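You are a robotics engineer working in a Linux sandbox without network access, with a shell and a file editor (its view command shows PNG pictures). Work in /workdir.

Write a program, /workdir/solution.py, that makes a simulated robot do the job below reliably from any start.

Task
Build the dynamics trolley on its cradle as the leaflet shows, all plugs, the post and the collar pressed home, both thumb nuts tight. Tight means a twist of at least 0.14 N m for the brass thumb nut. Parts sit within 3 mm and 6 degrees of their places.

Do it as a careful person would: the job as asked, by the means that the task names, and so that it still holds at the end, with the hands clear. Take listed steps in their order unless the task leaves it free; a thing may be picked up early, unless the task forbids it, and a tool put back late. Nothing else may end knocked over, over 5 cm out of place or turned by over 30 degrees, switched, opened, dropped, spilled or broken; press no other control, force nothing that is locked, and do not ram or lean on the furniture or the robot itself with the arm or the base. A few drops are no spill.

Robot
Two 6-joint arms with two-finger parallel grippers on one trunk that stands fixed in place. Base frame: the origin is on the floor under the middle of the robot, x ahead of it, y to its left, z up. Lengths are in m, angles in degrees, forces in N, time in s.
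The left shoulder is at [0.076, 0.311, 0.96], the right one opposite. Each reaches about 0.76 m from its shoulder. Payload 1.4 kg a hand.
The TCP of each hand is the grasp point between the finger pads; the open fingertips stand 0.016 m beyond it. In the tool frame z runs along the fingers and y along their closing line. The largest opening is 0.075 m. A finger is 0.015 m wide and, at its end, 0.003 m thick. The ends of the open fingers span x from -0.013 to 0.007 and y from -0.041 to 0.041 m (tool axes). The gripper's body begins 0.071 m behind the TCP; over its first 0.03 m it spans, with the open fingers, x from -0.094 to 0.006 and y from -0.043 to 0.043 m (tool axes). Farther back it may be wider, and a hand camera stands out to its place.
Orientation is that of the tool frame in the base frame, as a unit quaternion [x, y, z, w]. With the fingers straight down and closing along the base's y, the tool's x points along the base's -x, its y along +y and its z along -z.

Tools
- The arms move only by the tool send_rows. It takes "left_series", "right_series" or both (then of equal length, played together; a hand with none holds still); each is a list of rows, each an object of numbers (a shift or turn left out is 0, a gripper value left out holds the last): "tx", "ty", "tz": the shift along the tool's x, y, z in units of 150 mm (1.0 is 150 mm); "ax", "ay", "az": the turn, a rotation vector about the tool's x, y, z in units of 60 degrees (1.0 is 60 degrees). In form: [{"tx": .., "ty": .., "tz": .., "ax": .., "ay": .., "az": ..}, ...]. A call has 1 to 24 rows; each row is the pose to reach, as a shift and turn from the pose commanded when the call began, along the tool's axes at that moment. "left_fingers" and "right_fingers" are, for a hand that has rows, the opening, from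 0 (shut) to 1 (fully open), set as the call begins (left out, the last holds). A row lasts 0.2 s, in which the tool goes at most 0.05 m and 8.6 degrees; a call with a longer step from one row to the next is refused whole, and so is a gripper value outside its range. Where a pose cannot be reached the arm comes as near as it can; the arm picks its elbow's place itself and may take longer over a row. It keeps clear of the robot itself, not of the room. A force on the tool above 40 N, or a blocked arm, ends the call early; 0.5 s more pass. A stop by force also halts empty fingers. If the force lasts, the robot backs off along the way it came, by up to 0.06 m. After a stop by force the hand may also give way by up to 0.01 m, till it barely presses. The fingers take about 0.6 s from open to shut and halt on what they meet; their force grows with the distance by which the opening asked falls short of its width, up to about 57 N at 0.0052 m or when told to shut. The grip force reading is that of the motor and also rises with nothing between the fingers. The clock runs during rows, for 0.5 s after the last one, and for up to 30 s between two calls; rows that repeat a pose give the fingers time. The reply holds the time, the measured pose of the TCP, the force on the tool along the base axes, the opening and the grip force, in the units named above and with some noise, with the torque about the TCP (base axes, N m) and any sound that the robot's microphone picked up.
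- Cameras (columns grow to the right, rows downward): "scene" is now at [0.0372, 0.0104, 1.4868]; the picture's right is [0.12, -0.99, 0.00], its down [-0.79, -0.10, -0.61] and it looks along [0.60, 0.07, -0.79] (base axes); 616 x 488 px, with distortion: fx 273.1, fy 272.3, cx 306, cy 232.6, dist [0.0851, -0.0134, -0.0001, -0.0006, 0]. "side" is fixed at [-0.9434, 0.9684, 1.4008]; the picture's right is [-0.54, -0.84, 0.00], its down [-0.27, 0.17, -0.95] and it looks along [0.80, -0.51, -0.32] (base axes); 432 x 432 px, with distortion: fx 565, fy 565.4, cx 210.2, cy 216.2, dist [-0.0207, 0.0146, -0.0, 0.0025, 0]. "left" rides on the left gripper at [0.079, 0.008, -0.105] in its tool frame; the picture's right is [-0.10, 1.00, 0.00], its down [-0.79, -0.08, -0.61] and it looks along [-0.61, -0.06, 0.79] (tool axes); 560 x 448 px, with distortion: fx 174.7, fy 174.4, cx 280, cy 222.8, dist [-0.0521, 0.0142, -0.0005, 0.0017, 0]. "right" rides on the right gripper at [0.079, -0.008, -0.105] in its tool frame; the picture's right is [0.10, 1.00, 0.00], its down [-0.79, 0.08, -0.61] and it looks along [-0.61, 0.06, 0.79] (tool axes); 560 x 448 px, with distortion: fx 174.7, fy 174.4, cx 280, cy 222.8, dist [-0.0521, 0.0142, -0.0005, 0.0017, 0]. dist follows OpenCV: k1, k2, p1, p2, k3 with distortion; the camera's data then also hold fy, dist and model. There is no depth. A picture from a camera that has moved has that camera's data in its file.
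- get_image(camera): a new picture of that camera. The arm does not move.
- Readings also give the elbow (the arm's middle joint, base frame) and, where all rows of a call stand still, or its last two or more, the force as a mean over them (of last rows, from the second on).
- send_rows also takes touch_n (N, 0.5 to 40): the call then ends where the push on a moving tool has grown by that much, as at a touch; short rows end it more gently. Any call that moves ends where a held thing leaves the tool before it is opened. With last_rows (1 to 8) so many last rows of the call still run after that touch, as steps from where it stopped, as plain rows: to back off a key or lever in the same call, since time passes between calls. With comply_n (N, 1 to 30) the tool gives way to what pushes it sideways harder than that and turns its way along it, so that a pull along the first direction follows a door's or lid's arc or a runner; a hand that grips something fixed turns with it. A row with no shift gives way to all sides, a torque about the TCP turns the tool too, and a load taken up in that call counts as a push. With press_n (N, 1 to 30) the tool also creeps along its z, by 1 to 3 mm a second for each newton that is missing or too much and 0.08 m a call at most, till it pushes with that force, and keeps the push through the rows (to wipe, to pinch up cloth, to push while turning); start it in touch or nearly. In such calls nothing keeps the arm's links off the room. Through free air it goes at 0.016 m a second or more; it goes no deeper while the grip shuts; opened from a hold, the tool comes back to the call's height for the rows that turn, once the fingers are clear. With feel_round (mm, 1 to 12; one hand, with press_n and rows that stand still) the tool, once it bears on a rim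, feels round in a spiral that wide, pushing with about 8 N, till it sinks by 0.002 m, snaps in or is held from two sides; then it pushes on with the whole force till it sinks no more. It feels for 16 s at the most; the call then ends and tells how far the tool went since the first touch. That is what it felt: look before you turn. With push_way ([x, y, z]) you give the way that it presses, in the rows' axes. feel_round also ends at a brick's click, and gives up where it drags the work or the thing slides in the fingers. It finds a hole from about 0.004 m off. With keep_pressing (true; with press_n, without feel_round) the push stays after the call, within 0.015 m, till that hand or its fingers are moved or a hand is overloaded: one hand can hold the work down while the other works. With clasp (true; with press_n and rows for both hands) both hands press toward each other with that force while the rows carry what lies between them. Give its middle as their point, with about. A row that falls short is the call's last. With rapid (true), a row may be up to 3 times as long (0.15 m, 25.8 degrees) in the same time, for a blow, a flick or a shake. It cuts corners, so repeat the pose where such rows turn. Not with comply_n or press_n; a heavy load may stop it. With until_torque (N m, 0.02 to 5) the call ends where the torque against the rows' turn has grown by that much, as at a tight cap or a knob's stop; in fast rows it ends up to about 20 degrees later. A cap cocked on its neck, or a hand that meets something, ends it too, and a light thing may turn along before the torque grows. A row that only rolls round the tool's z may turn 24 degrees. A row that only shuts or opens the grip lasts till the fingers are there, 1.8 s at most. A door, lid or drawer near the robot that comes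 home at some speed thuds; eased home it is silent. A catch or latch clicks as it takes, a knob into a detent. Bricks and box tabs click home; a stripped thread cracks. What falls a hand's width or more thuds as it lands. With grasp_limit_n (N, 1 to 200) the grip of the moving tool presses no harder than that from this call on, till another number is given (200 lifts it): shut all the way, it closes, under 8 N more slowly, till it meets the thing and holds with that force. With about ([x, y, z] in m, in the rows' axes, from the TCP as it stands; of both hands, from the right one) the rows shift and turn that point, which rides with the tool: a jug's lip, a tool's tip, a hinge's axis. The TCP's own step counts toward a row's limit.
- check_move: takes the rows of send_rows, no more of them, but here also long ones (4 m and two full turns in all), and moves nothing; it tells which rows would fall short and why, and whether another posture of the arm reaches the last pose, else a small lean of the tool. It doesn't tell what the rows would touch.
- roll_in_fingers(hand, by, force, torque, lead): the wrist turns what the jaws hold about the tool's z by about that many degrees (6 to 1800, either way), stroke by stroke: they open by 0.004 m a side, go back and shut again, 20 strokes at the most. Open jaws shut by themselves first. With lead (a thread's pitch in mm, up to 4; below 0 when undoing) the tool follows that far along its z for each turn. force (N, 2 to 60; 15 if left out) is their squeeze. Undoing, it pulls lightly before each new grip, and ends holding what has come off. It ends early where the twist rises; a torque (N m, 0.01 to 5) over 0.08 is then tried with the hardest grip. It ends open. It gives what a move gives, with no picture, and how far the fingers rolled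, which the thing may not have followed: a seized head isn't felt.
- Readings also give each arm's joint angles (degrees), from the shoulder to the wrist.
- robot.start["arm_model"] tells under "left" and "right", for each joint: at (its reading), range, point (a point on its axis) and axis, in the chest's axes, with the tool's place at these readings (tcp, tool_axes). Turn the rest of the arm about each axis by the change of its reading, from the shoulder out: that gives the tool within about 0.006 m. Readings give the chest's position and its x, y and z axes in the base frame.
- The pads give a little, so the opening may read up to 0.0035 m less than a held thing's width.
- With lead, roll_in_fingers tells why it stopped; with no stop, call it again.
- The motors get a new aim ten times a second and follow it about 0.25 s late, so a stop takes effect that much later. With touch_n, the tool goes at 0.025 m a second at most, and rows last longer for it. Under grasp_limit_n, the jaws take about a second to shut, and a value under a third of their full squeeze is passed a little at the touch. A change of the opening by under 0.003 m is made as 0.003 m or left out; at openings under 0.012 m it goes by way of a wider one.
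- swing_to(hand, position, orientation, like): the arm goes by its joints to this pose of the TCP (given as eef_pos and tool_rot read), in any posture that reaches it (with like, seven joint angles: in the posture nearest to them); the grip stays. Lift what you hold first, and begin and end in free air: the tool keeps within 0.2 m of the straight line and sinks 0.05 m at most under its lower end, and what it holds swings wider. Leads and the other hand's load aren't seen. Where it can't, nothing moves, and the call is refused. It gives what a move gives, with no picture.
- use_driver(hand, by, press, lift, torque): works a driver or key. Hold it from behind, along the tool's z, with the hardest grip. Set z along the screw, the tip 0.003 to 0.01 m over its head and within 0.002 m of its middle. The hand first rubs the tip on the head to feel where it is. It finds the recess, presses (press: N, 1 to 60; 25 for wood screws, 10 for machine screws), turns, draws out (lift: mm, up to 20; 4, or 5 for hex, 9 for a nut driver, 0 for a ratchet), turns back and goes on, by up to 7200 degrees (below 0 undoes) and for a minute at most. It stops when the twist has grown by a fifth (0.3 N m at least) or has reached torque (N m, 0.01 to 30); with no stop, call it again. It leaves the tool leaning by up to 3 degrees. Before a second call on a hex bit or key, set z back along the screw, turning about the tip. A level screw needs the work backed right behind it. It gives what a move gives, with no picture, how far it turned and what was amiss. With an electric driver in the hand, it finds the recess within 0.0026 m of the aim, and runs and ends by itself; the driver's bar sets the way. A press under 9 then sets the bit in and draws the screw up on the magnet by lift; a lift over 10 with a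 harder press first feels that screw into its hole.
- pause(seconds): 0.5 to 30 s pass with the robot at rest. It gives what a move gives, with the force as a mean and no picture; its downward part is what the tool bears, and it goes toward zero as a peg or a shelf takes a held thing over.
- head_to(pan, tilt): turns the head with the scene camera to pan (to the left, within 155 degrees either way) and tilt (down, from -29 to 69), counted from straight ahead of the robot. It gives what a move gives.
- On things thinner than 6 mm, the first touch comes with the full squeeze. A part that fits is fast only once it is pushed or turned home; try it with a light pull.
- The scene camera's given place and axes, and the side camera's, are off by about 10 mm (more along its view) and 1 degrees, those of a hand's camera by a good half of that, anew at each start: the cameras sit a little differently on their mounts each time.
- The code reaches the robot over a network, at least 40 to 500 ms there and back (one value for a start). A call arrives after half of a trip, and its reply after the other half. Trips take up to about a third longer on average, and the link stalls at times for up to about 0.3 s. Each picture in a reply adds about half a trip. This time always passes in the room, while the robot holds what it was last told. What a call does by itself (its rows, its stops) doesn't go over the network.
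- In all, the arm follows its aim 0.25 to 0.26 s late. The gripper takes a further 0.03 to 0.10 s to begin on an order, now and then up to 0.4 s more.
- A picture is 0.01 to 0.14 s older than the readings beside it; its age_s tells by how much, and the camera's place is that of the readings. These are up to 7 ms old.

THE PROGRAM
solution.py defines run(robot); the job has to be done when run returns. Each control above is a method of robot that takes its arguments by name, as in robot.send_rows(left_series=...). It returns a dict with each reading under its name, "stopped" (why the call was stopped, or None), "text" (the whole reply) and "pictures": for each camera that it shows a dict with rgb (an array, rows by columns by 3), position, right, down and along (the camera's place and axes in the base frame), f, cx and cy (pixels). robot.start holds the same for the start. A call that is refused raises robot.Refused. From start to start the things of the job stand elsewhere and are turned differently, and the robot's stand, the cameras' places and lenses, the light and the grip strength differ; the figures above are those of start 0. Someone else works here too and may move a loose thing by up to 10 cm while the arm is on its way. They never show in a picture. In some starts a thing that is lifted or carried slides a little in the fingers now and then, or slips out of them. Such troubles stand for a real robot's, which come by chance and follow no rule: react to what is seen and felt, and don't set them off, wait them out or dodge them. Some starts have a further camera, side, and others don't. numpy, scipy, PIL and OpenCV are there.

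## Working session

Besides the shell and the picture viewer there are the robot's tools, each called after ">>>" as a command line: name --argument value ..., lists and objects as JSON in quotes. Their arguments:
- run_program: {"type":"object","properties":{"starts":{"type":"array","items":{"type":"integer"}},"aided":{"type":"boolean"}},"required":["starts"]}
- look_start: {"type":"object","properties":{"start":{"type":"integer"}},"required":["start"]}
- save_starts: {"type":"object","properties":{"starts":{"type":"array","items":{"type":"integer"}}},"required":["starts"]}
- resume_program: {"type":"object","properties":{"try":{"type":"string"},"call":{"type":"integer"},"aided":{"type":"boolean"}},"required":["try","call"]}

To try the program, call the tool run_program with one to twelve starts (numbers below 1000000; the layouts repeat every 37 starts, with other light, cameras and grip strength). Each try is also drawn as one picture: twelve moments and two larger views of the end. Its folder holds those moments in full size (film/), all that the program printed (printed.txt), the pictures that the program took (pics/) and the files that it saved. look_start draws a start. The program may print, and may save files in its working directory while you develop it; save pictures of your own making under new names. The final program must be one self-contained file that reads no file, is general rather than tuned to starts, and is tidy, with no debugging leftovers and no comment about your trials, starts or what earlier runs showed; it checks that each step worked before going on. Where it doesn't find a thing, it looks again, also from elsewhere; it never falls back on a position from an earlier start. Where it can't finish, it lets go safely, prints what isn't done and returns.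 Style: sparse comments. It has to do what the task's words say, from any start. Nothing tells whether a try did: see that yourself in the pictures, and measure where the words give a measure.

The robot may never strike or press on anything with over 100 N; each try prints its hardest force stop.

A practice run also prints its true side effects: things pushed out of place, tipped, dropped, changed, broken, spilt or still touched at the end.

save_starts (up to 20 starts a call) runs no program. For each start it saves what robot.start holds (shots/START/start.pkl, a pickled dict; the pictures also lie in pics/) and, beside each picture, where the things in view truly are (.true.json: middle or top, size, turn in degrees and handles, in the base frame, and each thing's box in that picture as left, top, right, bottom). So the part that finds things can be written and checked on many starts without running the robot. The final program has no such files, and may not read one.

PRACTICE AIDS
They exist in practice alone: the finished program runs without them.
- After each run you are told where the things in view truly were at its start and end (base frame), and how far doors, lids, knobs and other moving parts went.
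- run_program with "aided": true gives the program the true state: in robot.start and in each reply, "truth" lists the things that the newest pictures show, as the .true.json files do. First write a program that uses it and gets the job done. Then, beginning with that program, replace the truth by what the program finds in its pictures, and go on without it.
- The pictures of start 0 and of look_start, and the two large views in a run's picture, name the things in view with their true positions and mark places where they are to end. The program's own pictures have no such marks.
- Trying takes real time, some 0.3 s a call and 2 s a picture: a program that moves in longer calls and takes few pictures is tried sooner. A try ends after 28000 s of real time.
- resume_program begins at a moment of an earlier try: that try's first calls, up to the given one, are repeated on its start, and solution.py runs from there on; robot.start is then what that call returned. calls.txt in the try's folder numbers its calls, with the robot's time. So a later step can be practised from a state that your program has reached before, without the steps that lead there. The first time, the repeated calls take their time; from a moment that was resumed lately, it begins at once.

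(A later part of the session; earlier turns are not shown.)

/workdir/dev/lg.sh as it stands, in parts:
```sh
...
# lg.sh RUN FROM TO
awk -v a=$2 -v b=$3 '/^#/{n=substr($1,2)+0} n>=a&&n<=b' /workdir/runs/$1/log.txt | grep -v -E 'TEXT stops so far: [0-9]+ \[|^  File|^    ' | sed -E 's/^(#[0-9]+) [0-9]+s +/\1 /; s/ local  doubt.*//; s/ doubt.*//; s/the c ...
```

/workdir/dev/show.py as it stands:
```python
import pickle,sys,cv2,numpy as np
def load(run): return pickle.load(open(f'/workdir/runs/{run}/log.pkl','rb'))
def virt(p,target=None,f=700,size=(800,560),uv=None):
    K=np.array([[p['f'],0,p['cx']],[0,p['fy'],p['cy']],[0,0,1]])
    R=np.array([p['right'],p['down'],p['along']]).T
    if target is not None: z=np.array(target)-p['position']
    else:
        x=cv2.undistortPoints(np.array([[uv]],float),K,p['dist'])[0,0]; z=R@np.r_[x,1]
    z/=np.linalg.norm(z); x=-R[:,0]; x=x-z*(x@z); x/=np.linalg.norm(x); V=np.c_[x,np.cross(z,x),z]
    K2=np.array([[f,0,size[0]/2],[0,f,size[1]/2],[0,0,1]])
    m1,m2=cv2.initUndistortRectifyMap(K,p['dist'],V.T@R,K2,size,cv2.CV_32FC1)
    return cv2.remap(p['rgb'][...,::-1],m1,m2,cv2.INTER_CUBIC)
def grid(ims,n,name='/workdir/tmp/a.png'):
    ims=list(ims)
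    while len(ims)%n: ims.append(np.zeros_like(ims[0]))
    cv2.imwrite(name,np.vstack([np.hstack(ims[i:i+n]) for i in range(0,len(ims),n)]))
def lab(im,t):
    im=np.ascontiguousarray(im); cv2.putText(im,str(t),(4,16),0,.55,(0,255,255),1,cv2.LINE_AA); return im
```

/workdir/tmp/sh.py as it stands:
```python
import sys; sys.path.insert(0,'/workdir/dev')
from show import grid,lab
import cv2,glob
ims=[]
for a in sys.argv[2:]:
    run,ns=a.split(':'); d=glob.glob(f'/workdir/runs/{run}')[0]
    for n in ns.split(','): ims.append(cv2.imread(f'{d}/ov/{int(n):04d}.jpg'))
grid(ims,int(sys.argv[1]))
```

View /workdir/tmp/a.png

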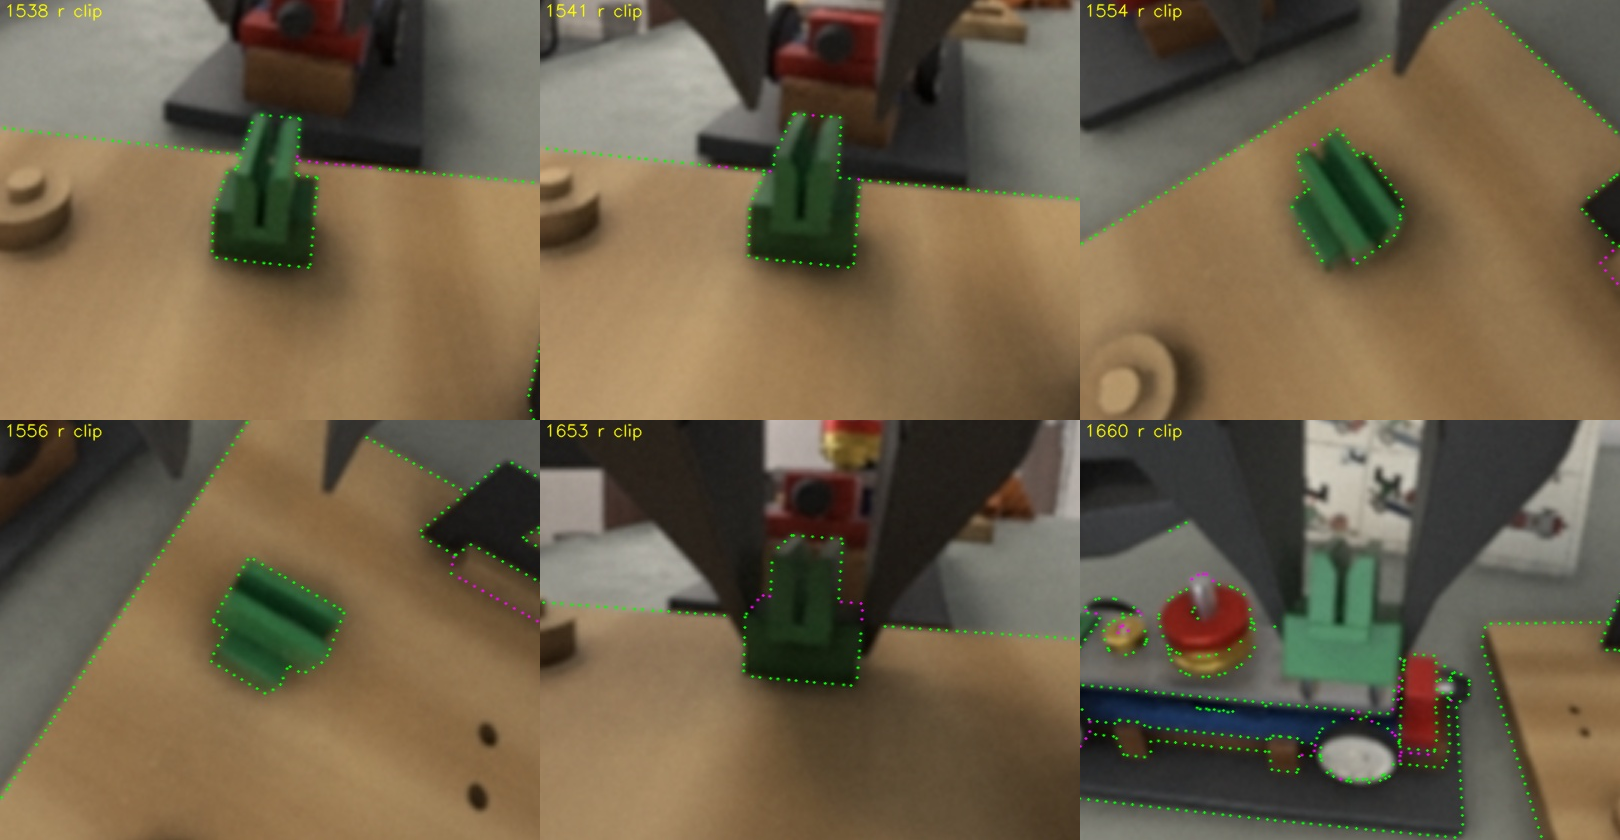

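```bash
cd /workdir && for r in 039_start251 039_start235; do echo == $r; awk '/PLAN tow eye/{p=1} /DONE 5/{p=0} p' runs/$r/log.txt | grep -v -E 'TEXT stops|ready|sunk|swept|  look|^Fitting|scan' | sed -E 's/^(#[0-9]+) [0-9]+s +/\1 /; s/T\? ?//; s/ [a-z_]+[0-9]+<.*//' | cut -c1-110 | head -75; done
```

```text
== 039_start251
#418 PLAN tow eye 5.7 [('r', 17, 40)] 2s
#428 closed 16.9/17.4 [1.1 0.5 -0.0][-0.2 0.1 -0.1]
#437 locate rl 0.59 moved [-0.0 -0.2 0.6][-0.5 -1.1 -1.7] 
#440 locate rl 0.34 moved [-0.0 0.0 0.0][-0.5 0.5 -0.6] 
#460 gauge inf [-6.9 2.5 5.5]2 F[1 2 11]
#460 ENTER tow eye False [-6.9 2.5 5.5]2 F[1 2 11] lean 40
#468 settle 2.70 in 6
#488 gauge 7.7 [-2.0 1.2 4.2]0 F[1 1 10]
#488 ENTER tow eye False [-2.0 1.2 4.2]0 F[1 1 10] lean 41
#496 settle 1.63 in 6
#512 gauge inf [-4.4 3.0 6.8]1 F[0 1 10]
#512 ENTER tow eye False [-4.4 3.0 6.8]1 F[0 1 10] lean 40
#520 settle 2.48 in 6
#537 gauge inf [-7.7 3.9 7.3]1 F[2 2 11]
#537 ENTER tow eye False [-7.7 3.9 7.3]1 F[2 2 11] lean 40
#541 locate rl 0.40 moved [-0.1 0.8 0.3][1.6 0.6 -0.5] 
#564 gauge inf [-5.2 3.5 6.0]0 F[1 2 11]
#564 ENTER tow eye False [-5.2 3.5 6.0]0 F[1 2 11] lean 39
#589 gauge inf [-4.1 3.9 6.4]1 F[2 2 12]
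#589 ENTER tow eye False [-4.1 3.9 6.4]1 F[2 2 12] lean 39
#597 settle 5.09 in 6
#616 gauge inf [-6.4 2.0 7.1]1 F[2 2 12]
#616 ENTER tow eye False [-6.4 2.0 7.1]1 F[2 2 12] lean 39
#638 gauge 8.3 [-2.0 -1.8 5.5]0 F[1 1 11]
#638 ENTER tow eye False [-2.0 -1.8 5.5]0 F[1 1 11] lean 39
#642 locate rl 0.46 moved [0.1 -0.5 0.3][-0.1 0.1 -0.2] 
#662 gauge 9.7 [-3.6 1.4 5.0]1 F[1 3 12]
#662 ENTER tow eye False [-3.6 1.4 5.0]1 F[1 3 12] lean 38
#669 settle 1.49 in 6
#685 gauge inf [-4.2 2.3 5.7]2 F[1 1 11]
#685 ENTER tow eye False [-4.2 2.3 5.7]2 F[1 1 11] lean 38
#712 gauge inf [-8.8 4.4 6.5]1 F[1 1 9]
#712 ENTER tow eye False [-8.8 4.4 6.5]1 F[1 1 9] lean 39
#720 settle 1.12 in 6
#741 gauge inf [-5.6 -1.2 6.6]1 F[-3 -2 10]
#741 ENTER tow eye False [-5.6 -1.2 6.6]1 F[-3 -2 10] lean 39
#742 TROUBLE Trouble the tow eye does not go in
#747 PLAN tow eye 7.8 [('r', 17, 38)] 0s
#754 EXAMINE moved [-0.1 0.2 0.2][1.1 1.6 0.2] tilt 24 0.62
#760 locate rl 0.46 moved [0.1 -0.2 0.2][-0.4 -0.8 0.0] 
#763 locate rl 0.43 moved [-0.0 0.1 -0.1][-0.5 -0.8 -0.1] 
#769 settle 4.44 in 6
#785 gauge inf [-6.3 -0.6 5.1]2 F[2 2 12]
#785 ENTER tow eye False [-6.3 -0.6 5.1]2 F[2 2 12] lean 38
#805 gauge inf [-5.6 1.4 5.9]1 F[0 0 10]
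#805 ENTER tow eye False [-5.6 1.4 5.9]1 F[0 0 10] lean 39
#822 gauge inf [-4.0 3.7 6.5]1 F[-0 -1 9]
#822 ENTER tow eye False [-4.0 3.7 6.5]1 F[-0 -1 9] lean 39
#845 gauge inf [-6.4 2.2 6.7]1 F[1 2 13]
#845 ENTER tow eye False [-6.4 2.2 6.7]1 F[1 2 13] lean 39
#849 locate rl 0.44 moved [0.1 -0.2 0.2][0.1 -0.6 0.2] 
#874 gauge 8.5 [-3.3 -0.3 5.2]1 F[-1 0 9]
#874 ENTER tow eye False [-3.3 -0.3 5.2]1 F[-1 0 9] lean 39
#899 gauge 9.9 [-3.6 1.9 6.9]1 F[2 2 11]
#899 ENTER tow eye False [-3.6 1.9 6.9]1 F[2 2 11] lean 38
#921 gauge 8.6 [-3.1 -0.2 5.7]0 F[-1 0 10]
#921 ENTER tow eye False [-3.1 -0.2 5.7]0 F[-1 0 10] lean 39
#929 settle 3.46 in 6
#950 gauge 7.7 [-0.8 -2.8 5.2]1 F[1 2 11]
#950 ENTER tow eye False [-0.8 -2.8 5.2]1 F[1 2 11] lean 39
#954 locate rl 0.45 moved [0.1 -0.1 0.2][0.5 -0.4 -0.1] 
#971 gauge 8.8 [-0.9 -3.8 5.6]1 F[1 1 11]
#971 ENTER tow eye False [-0.9 -3.8 5.6]1 F[1 1 11] lean 38
#979 settle 6.15 in 6
#997 gauge inf [-6.6 -1.2 6.7]1 F[-0 1 11]
#997 ENTER tow eye False [-6.6 -1.2 6.7]1 F[-0 1 11] lean 38
#1005 settle 2.66 in 6
#1023 gauge inf [-4.8 1.2 7.0]1 F[1 1 11]
#1023 ENTER tow eye False [-4.8 1.2 7.0]1 F[1 1 11] lean 38
#1031 settle 1.51 in 6
#1052 gauge inf [-5.6 1.0 7.2]2 F[-1 -1 11]
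#1052 ENTER tow eye False [-5.6 1.0 7.2]2 F[-1 -1 11] lean 37
#1053 TROUBLE Trouble the tow eye does not go in
#1068 pins tow eye flipped
#1068 PLAN tow eye 7.8 [('r', 17, 12), ('l', 31, 93)] 0s
== 039_start235
#286 PLAN tow eye 4.3 [('r', 17, 20)] 2s
#297 closed 16.6/17.4 [-0.4 0.5 0.5][0.0 -0.2 -0.2]
#305 locate rl 0.55 moved [0.3 -0.5 0.2][-0.3 0.0 -2.0] 
#308 locate rl 0.48 moved [0.3 -0.0 0.0][-0.3 -0.5 -0.5] 
#314 settle 1.12 in 6
#327 gauge 9.5 [-3.9 2.1 6.6]1 F[-1 -1 9]
#327 ENTER tow eye False [-3.9 2.1 6.6]1 F[-1 -1 9] lean 21
#352 gauge inf [-6.0 2.4 6.6]1 F[-3 -2 9]
#352 ENTER tow eye False [-6.0 2.4 6.6]1 F[-3 -2 9] lean 21
#377 gauge inf [-3.6 2.6 6.8]1 F[0 -0 9]
#377 ENTER tow eye False [-3.6 2.6 6.8]1 F[0 -0 9] lean 21
#400 gauge inf [-8.0 6.8 7.3]1 F[2 2 9]
#400 ENTER tow eye False [-8.0 6.8 7.3]1 F[2 2 9] lean 21
#404 locate rl 0.47 moved [0.2 -0.2 0.4][-0.1 0.1 -0.7] 
#411 settle 1.19 in 6
#423 gauge 9.6 [-4.6 1.9 6.5]1 F[-0 -0 10]
#423 ENTER tow eye False [-4.6 1.9 6.5]1 F[-0 -0 10] lean 21
#448 gauge inf [-5.1 4.2 7.2]1 F[1 2 12]
#448 ENTER tow eye False [-5.1 4.2 7.2]1 F[1 2 12] lean 22
#471 gauge 9.2 [-2.1 -1.2 7.1]1 F[2 2 12]
#471 ENTER tow eye False [-2.1 -1.2 7.1]1 F[2 2 12] lean 22
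#495 gauge inf [-5.4 1.1 7.3]1 F[1 1 11]
#495 ENTER tow eye False [-5.4 1.1 7.3]1 F[1 1 11] lean 22
#499 locate rl 0.53 moved [-0.1 -0.2 0.3][-0.3 0.4 -0.2] 
#506 settle 1.12 in 6
#520 gauge inf [-4.8 3.9 7.9]1 F[-0 0 9]
#520 ENTER tow eye False [-4.8 3.9 7.9]1 F[-0 0 9] lean 22
#547 gauge inf [-3.9 -1.6 6.3]1 F[3 3 12]
#547 ENTER tow eye False [-3.9 -1.6 6.3]1 F[3 3 12] lean 22
#565 gauge inf [-4.2 4.1 7.7]1 F[3 1 11]
#565 ENTER tow eye False [-4.2 4.1 7.7]1 F[3 1 11] lean 22
#590 gauge 8.3 [-0.3 -0.2 6.9]1 F[3 2 10]
#590 ENTER tow eye False [-0.3 -0.2 6.9]1 F[3 2 10] lean 23
#591 TROUBLE Trouble the tow eye does not go in
#596 PLAN tow eye 4.6 [('r', 17, 24)] 0s
#603 EXAMINE moved [0.2 -0.5 0.4][-0.4 -0.0 0.6] tilt 8 0.62
#609 locate rl 0.54 moved [-0.4 0.2 -0.1][0.3 0.2 0.6] 
#612 locate rl 0.49 moved [-0.0 0.1 -0.1][-0.3 -0.1 -0.1] 
#618 settle 1.64 in 6
#636 gauge 6.5 [-1.9 0.2 4.6]1 F[-2 -0 9]
#636 ENTER tow eye True [-1.9 0.2 4.6]1 F[-2 -0 9] lean 23
#638 press [0 0 -11] [-3.2 -0.1 -0.1]1 F[-1 -1 15] [-1 -1 15]
#639 TEXT heard: snap [0.5 0.4 20.3]
#639 press [0 0 -15] [-5.7 -0.8 -5.8]1 F[0 0 20] [0 0 20]
#641 HOME tow eye True [-0.9 1.5 0.5]1 F[0 0 1]
```

```bash
cd /workdir/tmp && ls ../runs/039_start251/ov | awk '$1>"0428" && $1<"0650"' | tr '\n' ' '; ls ../runs/039_start235/ov | awk '$1>"0297" && $1<"0640"' | tr '\n' ' '; python3 sh.py 3 039_start251:436,437,541 039_start235:307,308,404; cat pk.py; cd ..; for r in 036 037 039; do python3 tmp/pk.py $r; done
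```

```text
0429.jpg 0436.jpg 0437.jpg 0439.jpg 0440.jpg 0460.jpg 0488.jpg 0512.jpg 0537.jpg 0540.jpg 0541.jpg 0564.jpg 0589.jpg 0616.jpg 0638.jpg 0641.jpg 0642.jpg 0298.jpg 0304.jpg 0305.jpg 0307.jpg 0308.jpg 0327.jpg 0352.jpg 0377.jpg 0400.jpg 0403.jpg 0404.jpg 0423.jpg 0448.jpg 0471.jpg 0495.jpg 0498.jpg 0499.jpg 0520.jpg 0547.jpg 0565.jpg 0590.jpg 0600.jpg 0601.jpg 0602.jpg 0603.jpg 0608.jpg 0609.jpg 0611.jpg 0612.jpg 0636.jpg import sys,glob,re
for d in sorted(sum((glob.glob(f'/workdir/runs/{r}_*') for r in sys.argv[1:]),[])):
    out=[];n=0;last=0
    for l in open(d+'/log.txt'):
        if ' ENTER ' in l: n+=1
        m=re.match(r'#(\d+) \d+s DONE (\d+) (\w+)',l)
        if m: out.append(f'{m[3][:3]}{n}'); n=0
    print(d[-12:],' '.join(out))
036_start148 whe1 whe1 bal1 kee2 kee1 tow5 buf1 dec1 nut1 nut15 pos1 bra1 bra3 red1 cli1 col1 car1
036_start149 whe1 whe1 bal1 kee4 kee1 tow2 buf1 dec1 nut4 nut2 pos1 bra2 bra2 red1 cli1 col1 car1
036_start151 whe1 whe1 bal1 kee2 kee4
036_start153 whe1 whe1 bal1 kee7 kee1 tow25 buf5 dec1 nut4 nut30 pos1 bra5 bra1 red1 cli1 col3 car1
036_start155 whe1 whe2 bal1 kee1 kee10 tow3 buf1 dec1 nut1 nut1 pos1 bra1 bra1 red5 cli6 col1 car1
036_start156 whe1 whe1 bal1 kee2 kee2 tow1 buf1 dec1 nut1 nut1 pos3 bra3 bra2 red3 cli1 col1 car1
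036_start159 whe1 whe1 bal1 kee1 kee1 tow1 buf1 dec1 nut1 nut1 pos1 bra1 bra2 red1 cli1 col2 car1
036_start164 whe1 whe1 bal1 kee1 kee1 tow1 buf1 dec3 nut2 nut1 pos1 bra1 bra2 red1 cli1 col1 car1
037_start188 whe5 whe1
037_start189 whe1 whe1 bal1 kee1 kee1 tow1 buf7 dec1 nut2 nut2 pos1 bra1 bra1 red2 cli1 col1 car1
037_start195 whe1 whe2 bal1 kee2 kee5 tow6 buf1 dec1 nut2 nut6 pos1 bra5 bra1 red2 cli4 col1 car1
037_start197 whe1 whe1 bal1 kee1 kee2 tow1 buf1 dec1 nut1 nut1 pos2 bra1 bra1 red2 cli2 col1 car1
037_start202 whe1 whe1 bal1 kee1 kee1 tow2 buf1 dec1 nut5 nut5 pos11 bra1 bra1 red1 cli1 col1 car1
037_start203 whe1 whe1 bal1 kee1 kee3 tow1 buf2 dec1 nut1 nut1 pos1 bra1 bra1 red1 cli1 col1 car1
037_start205 whe1 whe4 bal2 kee1 kee3 tow1 buf1 dec2 nut1 nut9 pos1 bra1 bra1 red1 cli1 col1 car1
037_start208 whe1 whe1 bal1 kee2 kee1 tow50 buf1 dec1 nut13 nut8 pos2 bra2 bra1 red2 cli1 col1 car1
037_start211 whe1 whe1 bal1 kee1 kee1 tow1 buf2 dec3 nut1 nut3 pos1 bra1 bra1 red1 cli1 col1 car1
037_start216 whe1 whe1 bal1 kee1 kee1 tow1 buf1 dec1 nut1 nut1 pos2 bra1 bra1 red1 cli1 col1 car1
037_start219 whe2 whe2 bal1 kee1 kee1 tow5 buf1 dec1 nut1 nut1 pos1 bra1 bra1 red2 cli1 col1 car1
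037_start220 whe1 whe1 bal1 kee1 kee1 tow1 buf1 dec1 nut1 nut1 pos1 bra1 bra1 red3 cli1 col1 car1
039_start225 whe1 whe1 bal1 kee3 kee1 tow9 buf1 dec1 nut1 nut5 pos7 bra1 bra1 red1 cli5 col1 car1
039_start235 whe1 whe1 bal1 kee2 kee1 tow13 buf1 dec1 nut1 nut1
039_start241 whe1 whe1 bal1 kee10 kee1 tow2 buf5 dec1 nut1 nut1 pos2 bra2 bra3 red1 cli5 col1 car1
039_start242 whe2 whe2 bal1 kee1 kee2 tow1 buf11 dec14 nut1 nut3 pos1 bra2 bra1 red1 cli1 col5 car1
039_start244 whe1 whe1 bal1 kee1 kee2 tow2 buf2 dec4 nut1 nut2 pos1 bra1 bra2 red1 cli2 col1 car1
039_start246 whe1 whe1 bal1 kee1 kee1 tow1 buf1 dec1
039_start247 whe1 whe1 bal1 kee1 kee19 tow3 buf5 dec4 nut1 nut2 pos1 bra1 bra1 red1 cli1 col1 car1
039_start249 whe1 whe1 bal1 kee1 kee12 tow2 buf10 dec2 nut1 nut1 pos1 bra1 bra1 red1 cli4 col1 car1
039_start250 whe2 whe1 bal1 kee1 kee1 tow1 buf2 dec2 nut1 nut10 pos2 bra2 bra1 red1 cli2 col1 car1
039_start251 whe5 whe1 bal2 kee2 kee2 tow28 buf16 dec1 nut1 nut1 pos1 bra2 bra1 red1 cli1 col1 car1
039_start254 whe1 whe1 bal1 kee1 kee1 tow1 buf1
039_start258 whe1 whe1 bal1 kee2 kee1 tow1 buf2 dec1 nut1 nut6 pos1 bra1 bra1 red1 cli1 col2 car1
```

View /workdir/tmp/a.png

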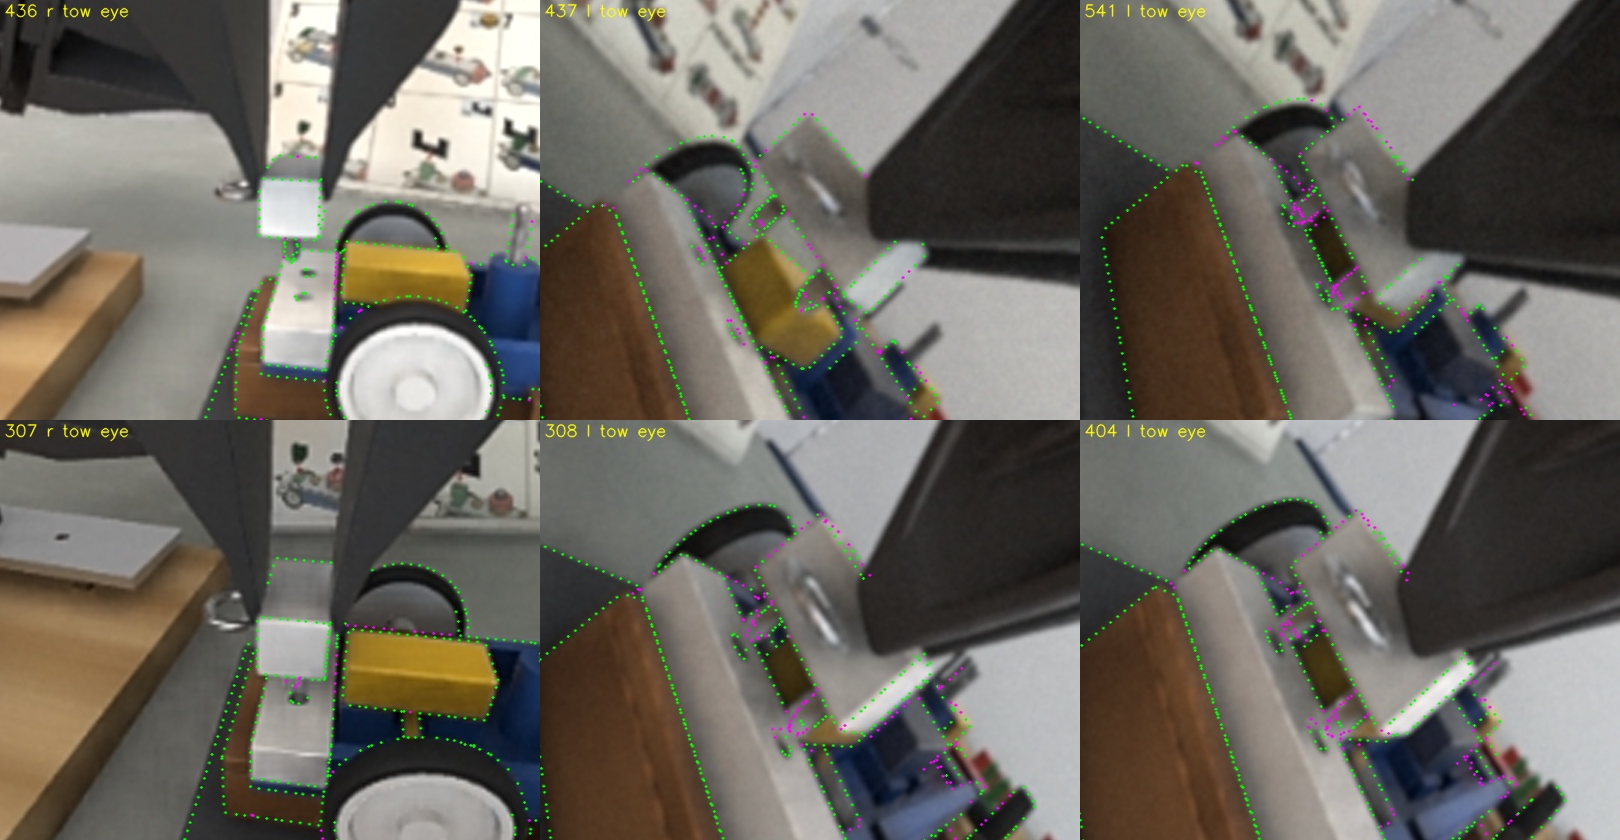

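```bash
cd /workdir && cat dev/ed.py && cat dev/build.py && cat tmp/coll2.py && cat src/k_turn.py && grep -n "class Shape" -A32 src/a_geom.py
```

```text
class Edit:
    def __init__(s,f): s.f='/workdir/'+(f if '/' in f else [x for x in ('src/'+y for y in __import__('os').listdir('/workdir/src')) if x.startswith('src/'+f+'_')][0]); s.s=open(s.f).read()
    def __call__(s,a,b):
        assert a in s.s,a
        s.s=s.s.replace(a,b); open(s.f,'w').write(s.s); return s
    def between(s,a,b,new):
        i=s.s.index(a); j=s.s.index(b,i) if b else len(s.s); s.s=s.s[:i]+new+s.s[j:]; open(s.f,'w').write(s.s); return s
"""python3 dev/build.py [dbg]: joins src/*.py into solution.py; dbg adds the recorder and the log"""
import glob,sys,re
parts=[open(f).read().strip('\n') for f in sorted(glob.glob('/workdir/src/*.py'))]
text='\n\n\n'.join(parts)+'\n'
if len(sys.argv)>1:
    lib=open('/workdir/dev/lib.py').read(); show=open('/workdir/dev/show.py').read()
    def cut(s,a,b): return s[s.index(a):s.index(b)]
    lab=re.search(r'def lab\(.*?(?=\ndef |\Z)',show,re.S).group(0)
    text+='\n\nimport sys,os,pickle,time,traceback\n'+lab+'\n'+cut(lib,'def overlay','def calls')+cut(lib,'def dump','def load')+cut(lib,'def fmt','def sheet')+'''
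_run=run; Builder=talkative(Builder)
def run(robot):
    with open('log.txt','w') as f, contextlib.redirect_stdout(f):
        try: _run(Rec(robot))
        except Exception: traceback.print_exc(file=sys.stdout)
    print(''.join(l for l in open('log.txt') if not l.startswith('#'))[-1200:])
'''
open('/workdir/solution.py','w').write(text)
"""coll2.py RUN: dumps the state at the last look of each inspect"""
import sys; sys.path.insert(0,'/workdir/dev')
from rp import *
run=sys.argv[1]
ins=Finder.inspect; lk=Cell.look
def inspect(s,part,spot):
    s._ins=(s.parts.index(part),spot,s.floors(spot)); s._views=[]
    try: return ins(s,part,spot)
    finally: s._ins=None
def look(s,hand,*w):
    r=lk(s,hand,*w)
    if getattr(s,'_ins',None):
        s._views.append((hand.picture,hand.camera.pose)); s._hand=s.hands.index(hand)
        if len(s._views)==2:
            for p,_ in s._views: p._tones={}
            dump(s,f'/workdir/tmp/insp/{run}_{s.robot.n:04d}.pkl')
    return r
Finder.inspect=inspect; Cell.look=look
d=f'/workdir/runs/{run}'; os.makedirs(f'/workdir/tmp/rp/{run}',exist_ok=True); os.chdir(f'/workdir/tmp/rp/{run}')
Dev.picture=lambda *a:None
ns=sorted(int(os.path.basename(f)[1:-4]) for f in glob.glob(d+'/s[0-9]*.pkl'))
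at_=[int(l.split()[0][1:]) for l in open(d+'/log.txt') if ' inspect ' in l]
todo={}
for a in at_: todo[max(n for n in ns if n<a)]=a
with contextlib.redirect_stdout(open('log.txt','w')):
    for n,last in todo.items():
        c=load(f'{d}/s{n}.pkl',Again(run,n,last+1)); c.todo=list(STEPS[sum(p.seated for p in c.parts):])
        try: c.mount(*c.todo[0])
        except Again.Halt: pass
        except (AssertionError,Trouble) as e: print(run,n,repr(e),file=sys.stderr)
os.system('rm -f s*.pkl')
class Turner(Fitter):
    """Screws the thumb nuts down."""

    THREAD, FULL_TURN, NOTCH = 5.8, 2150, 15
    # The twist is taken well over the 0.14 N m that are asked, since the joints feel it only roughly.
    SQUEEZE, TIGHT = 42, 0.22

    def strokes(self, nut, seat):
        """A hand, and its grips in the seat's frame along the longest clockwise stroke that it can make."""
        poses, widths, costs, *_ = nut.kind.grips
        chosen = np.flatnonzero((poses[:, 2, 2] < -0.3) & (costs < costs.min() + 1))
        best, count = (-np.inf, None, None), len(nut.kind.same)
        for hand in self.hands:
            stand = Stand(self, hand, nut, seat, poses[chosen], widths[chosen] + 4, 6, 1)
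            for n, i in enumerate(chosen):
                ring = np.tile(stand.costs[n], 2)
                for first, length in itertools.product(range(count), range(4, 12)):
                    merit = length - 1.5 * ring[first:first + length].max() - 2 * costs[i]
                    if merit > best[0]:
                        tools = stand.tools[n, (first + np.arange(length)[::-1]) % count]
                        gap = self.gaps(tools, hand_points(hand.name, widths[i] + PLAY + 4), 6.5, [nut]).min()
                        steady = np.abs(np.diff(hand.joints(tools), axis=0)).max() < 1
                        merit -= 0.7 * (6.5 - gap)
                        if steady and gap > 2.5 and merit > best[0]:
                            best = merit, hand, inv(seat) @ tools
        if best[1] is None:
            raise Trouble('no hand can turn the nut')
        return best[1:]

    def nut_place(self, nut, turned):
        return at(z=-self.THREAD * min(turned / self.FULL_TURN, 1)) @ nut.place

    def arc(self, hand, nut, grips, advance):
        """Joint angles along a stroke, which follows the thread and bears down a little."""
        places = [self.nut_place(nut, nut.turned + advance * k) for k in range(len(grips))]
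        return [hand.nearest(T) for T in at(z=-0.5) @ nut.carrier.pose @ np.array(places) @ grips]

    def twists(self, hand, nut, path):
        """Makes a stroke by half notches and yields the clockwise twist that the joints give at each."""
        for before, q in zip(path, path[1:]):
            for half in np.linspace(before, q, 5)[1:].reshape(2, 2, 6):
                self.follow(hand, list(half), free=False)
                yield (hand.torque + np.cross(hand.pose[:3, 3] - nut.pose[:3, 3], hand.force) / 1000)[2]

    def tighten(self, nut):
        hand, grips = self.strokes(nut, nut.carrier.pose @ self.nut_place(nut, np.inf))
        width, sweep = nut.kind.grips.widths[0], self.NOTCH * (len(grips) - 1)
        first = Grip(hand, grips[0], width + 4)
        self.advance(nut, first, self.approach(nut, first), 0)

        def rewind():
            self.relax(hand, width + PLAY + 4)
            self.follow(hand, self.arc(hand, nut, grips, 0)[-2::-1], free=False)

        def take_hold():
            nut.local = self.nut_place(nut, nut.turned)
            if nut.turned % 500 < sweep:
                self.look(hand, *self.surroundings(nut))
            tool = nut.pose @ grips[0]
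            self.settle(hand, tool, apply(tool, (0, 0, 12)), spread(1.3, 2), 3)
            self.shut(hand, nut, width, self.SQUEEZE)

        while nut.turned + sweep < self.FULL_TURN:
            take_hold()
            self.follow(hand, self.arc(hand, nut, grips, self.NOTCH)[1:], free=False)
            nut.turned += sweep
            rewind()
        # Strokes with open fingers tell how much of the twist is the joints' own friction.
        idle = []
        for _ in range(2):
            idle.append(list(self.twists(hand, nut, self.arc(hand, nut, grips, 0))))
            rewind()
        felt, limit, tight = [0], nut.turned + sweep + 450, False
        while nut.turned < limit and not tight:
            take_hold()
            for twist, friction in zip(self.twists(hand, nut, self.arc(hand, nut, grips, self.NOTCH)), np.mean(idle, 0)):
                nut.turned += self.NOTCH / 2
                felt.append(twist - friction)
                tight = np.mean(felt[-2:]) > self.TIGHT + 0.08 * (nut.turned < self.FULL_TURN + 20)
                if tight:
                    break
            else:
                rewind()
        self.let_go(hand)
        nut.put(nut.carrier, self.nut_place(nut, np.inf), spread((0.3, 0.3, 2.5), 0.5))
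        self.look(hand, *self.family(self.cradle))
        left = self.height(nut) + self.THREAD
        if not tight or left > 2.5:
            nut.turned = self.FULL_TURN * np.clip(1 - left / self.THREAD, 0, 0.9)
            raise Trouble('the nut is not tight')
        nut.put(nut.carrier, self.nut_place(nut, np.inf), spread(0.3, 0.5))
134:class Shape:
135-    def __init__(self, *solids):
136-        self.solids = solids
137-        self.corners = np.vstack([s.corners for s in solids])
138-        self.low = np.array([s.corners.min(0) for s in solids])
139-        self.high = np.array([s.corners.max(0) for s in solids])
140-        self.centres = (self.low + self.high) / 2
141-        self.radii = norm(self.high - self.low) / 2
142-        self.centre = (self.low.min(0) + self.high.max(0)) / 2
143-        self.radius = norm(self.corners - self.centre).max()
144-        self.colours = np.array([s.colour or (-1, -1, -1) for s in solids], float)
145-        self.finish = np.array([(s.shiny, s.shade) for s in solids])
146-        rows, first = [], 0
147-        for k, s in enumerate(solids):
148-            for i, j, n, m in s.edges() if s.drawn else ():
149-                length = norm(s.corners[j] - s.corners[i])
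150-                count = int(length / 0.9) + 1
151-                t = (np.arange(count) + 0.5) / count
152-                rows.append(np.c_[t, np.tile(np.r_[first + i, first + j, k, length / count, n, m], (count, 1))])
153-            first += len(s.corners)
154-        rows = np.vstack(rows) if rows else np.zeros((0, 11))
155-        self.share, self.ends, self.owner = rows[:, :1], rows[:, 1:3].astype(int), rows[:, 3].astype(int)
156-        self.length, self.faces = rows[:, 4], rows[:, 5:].reshape(-1, 2, 3)
157-        a, b = self.corners[self.ends.T]
158-        self.points, self.tangents = a + (b - a) * self.share, unit(b - a)
159-        self._skins = {}
160-
161-    def skin(self, spacing):
162-        """Points on the surface, for clearance checks."""
163-        if spacing not in self._skins:
164-            hard = [s for s in self.solids if s.hard]
165-            points = [s.corners for s in hard]
166-            for tri in np.vstack([s.corners[s.hull.simplices] for s in hard]):
```

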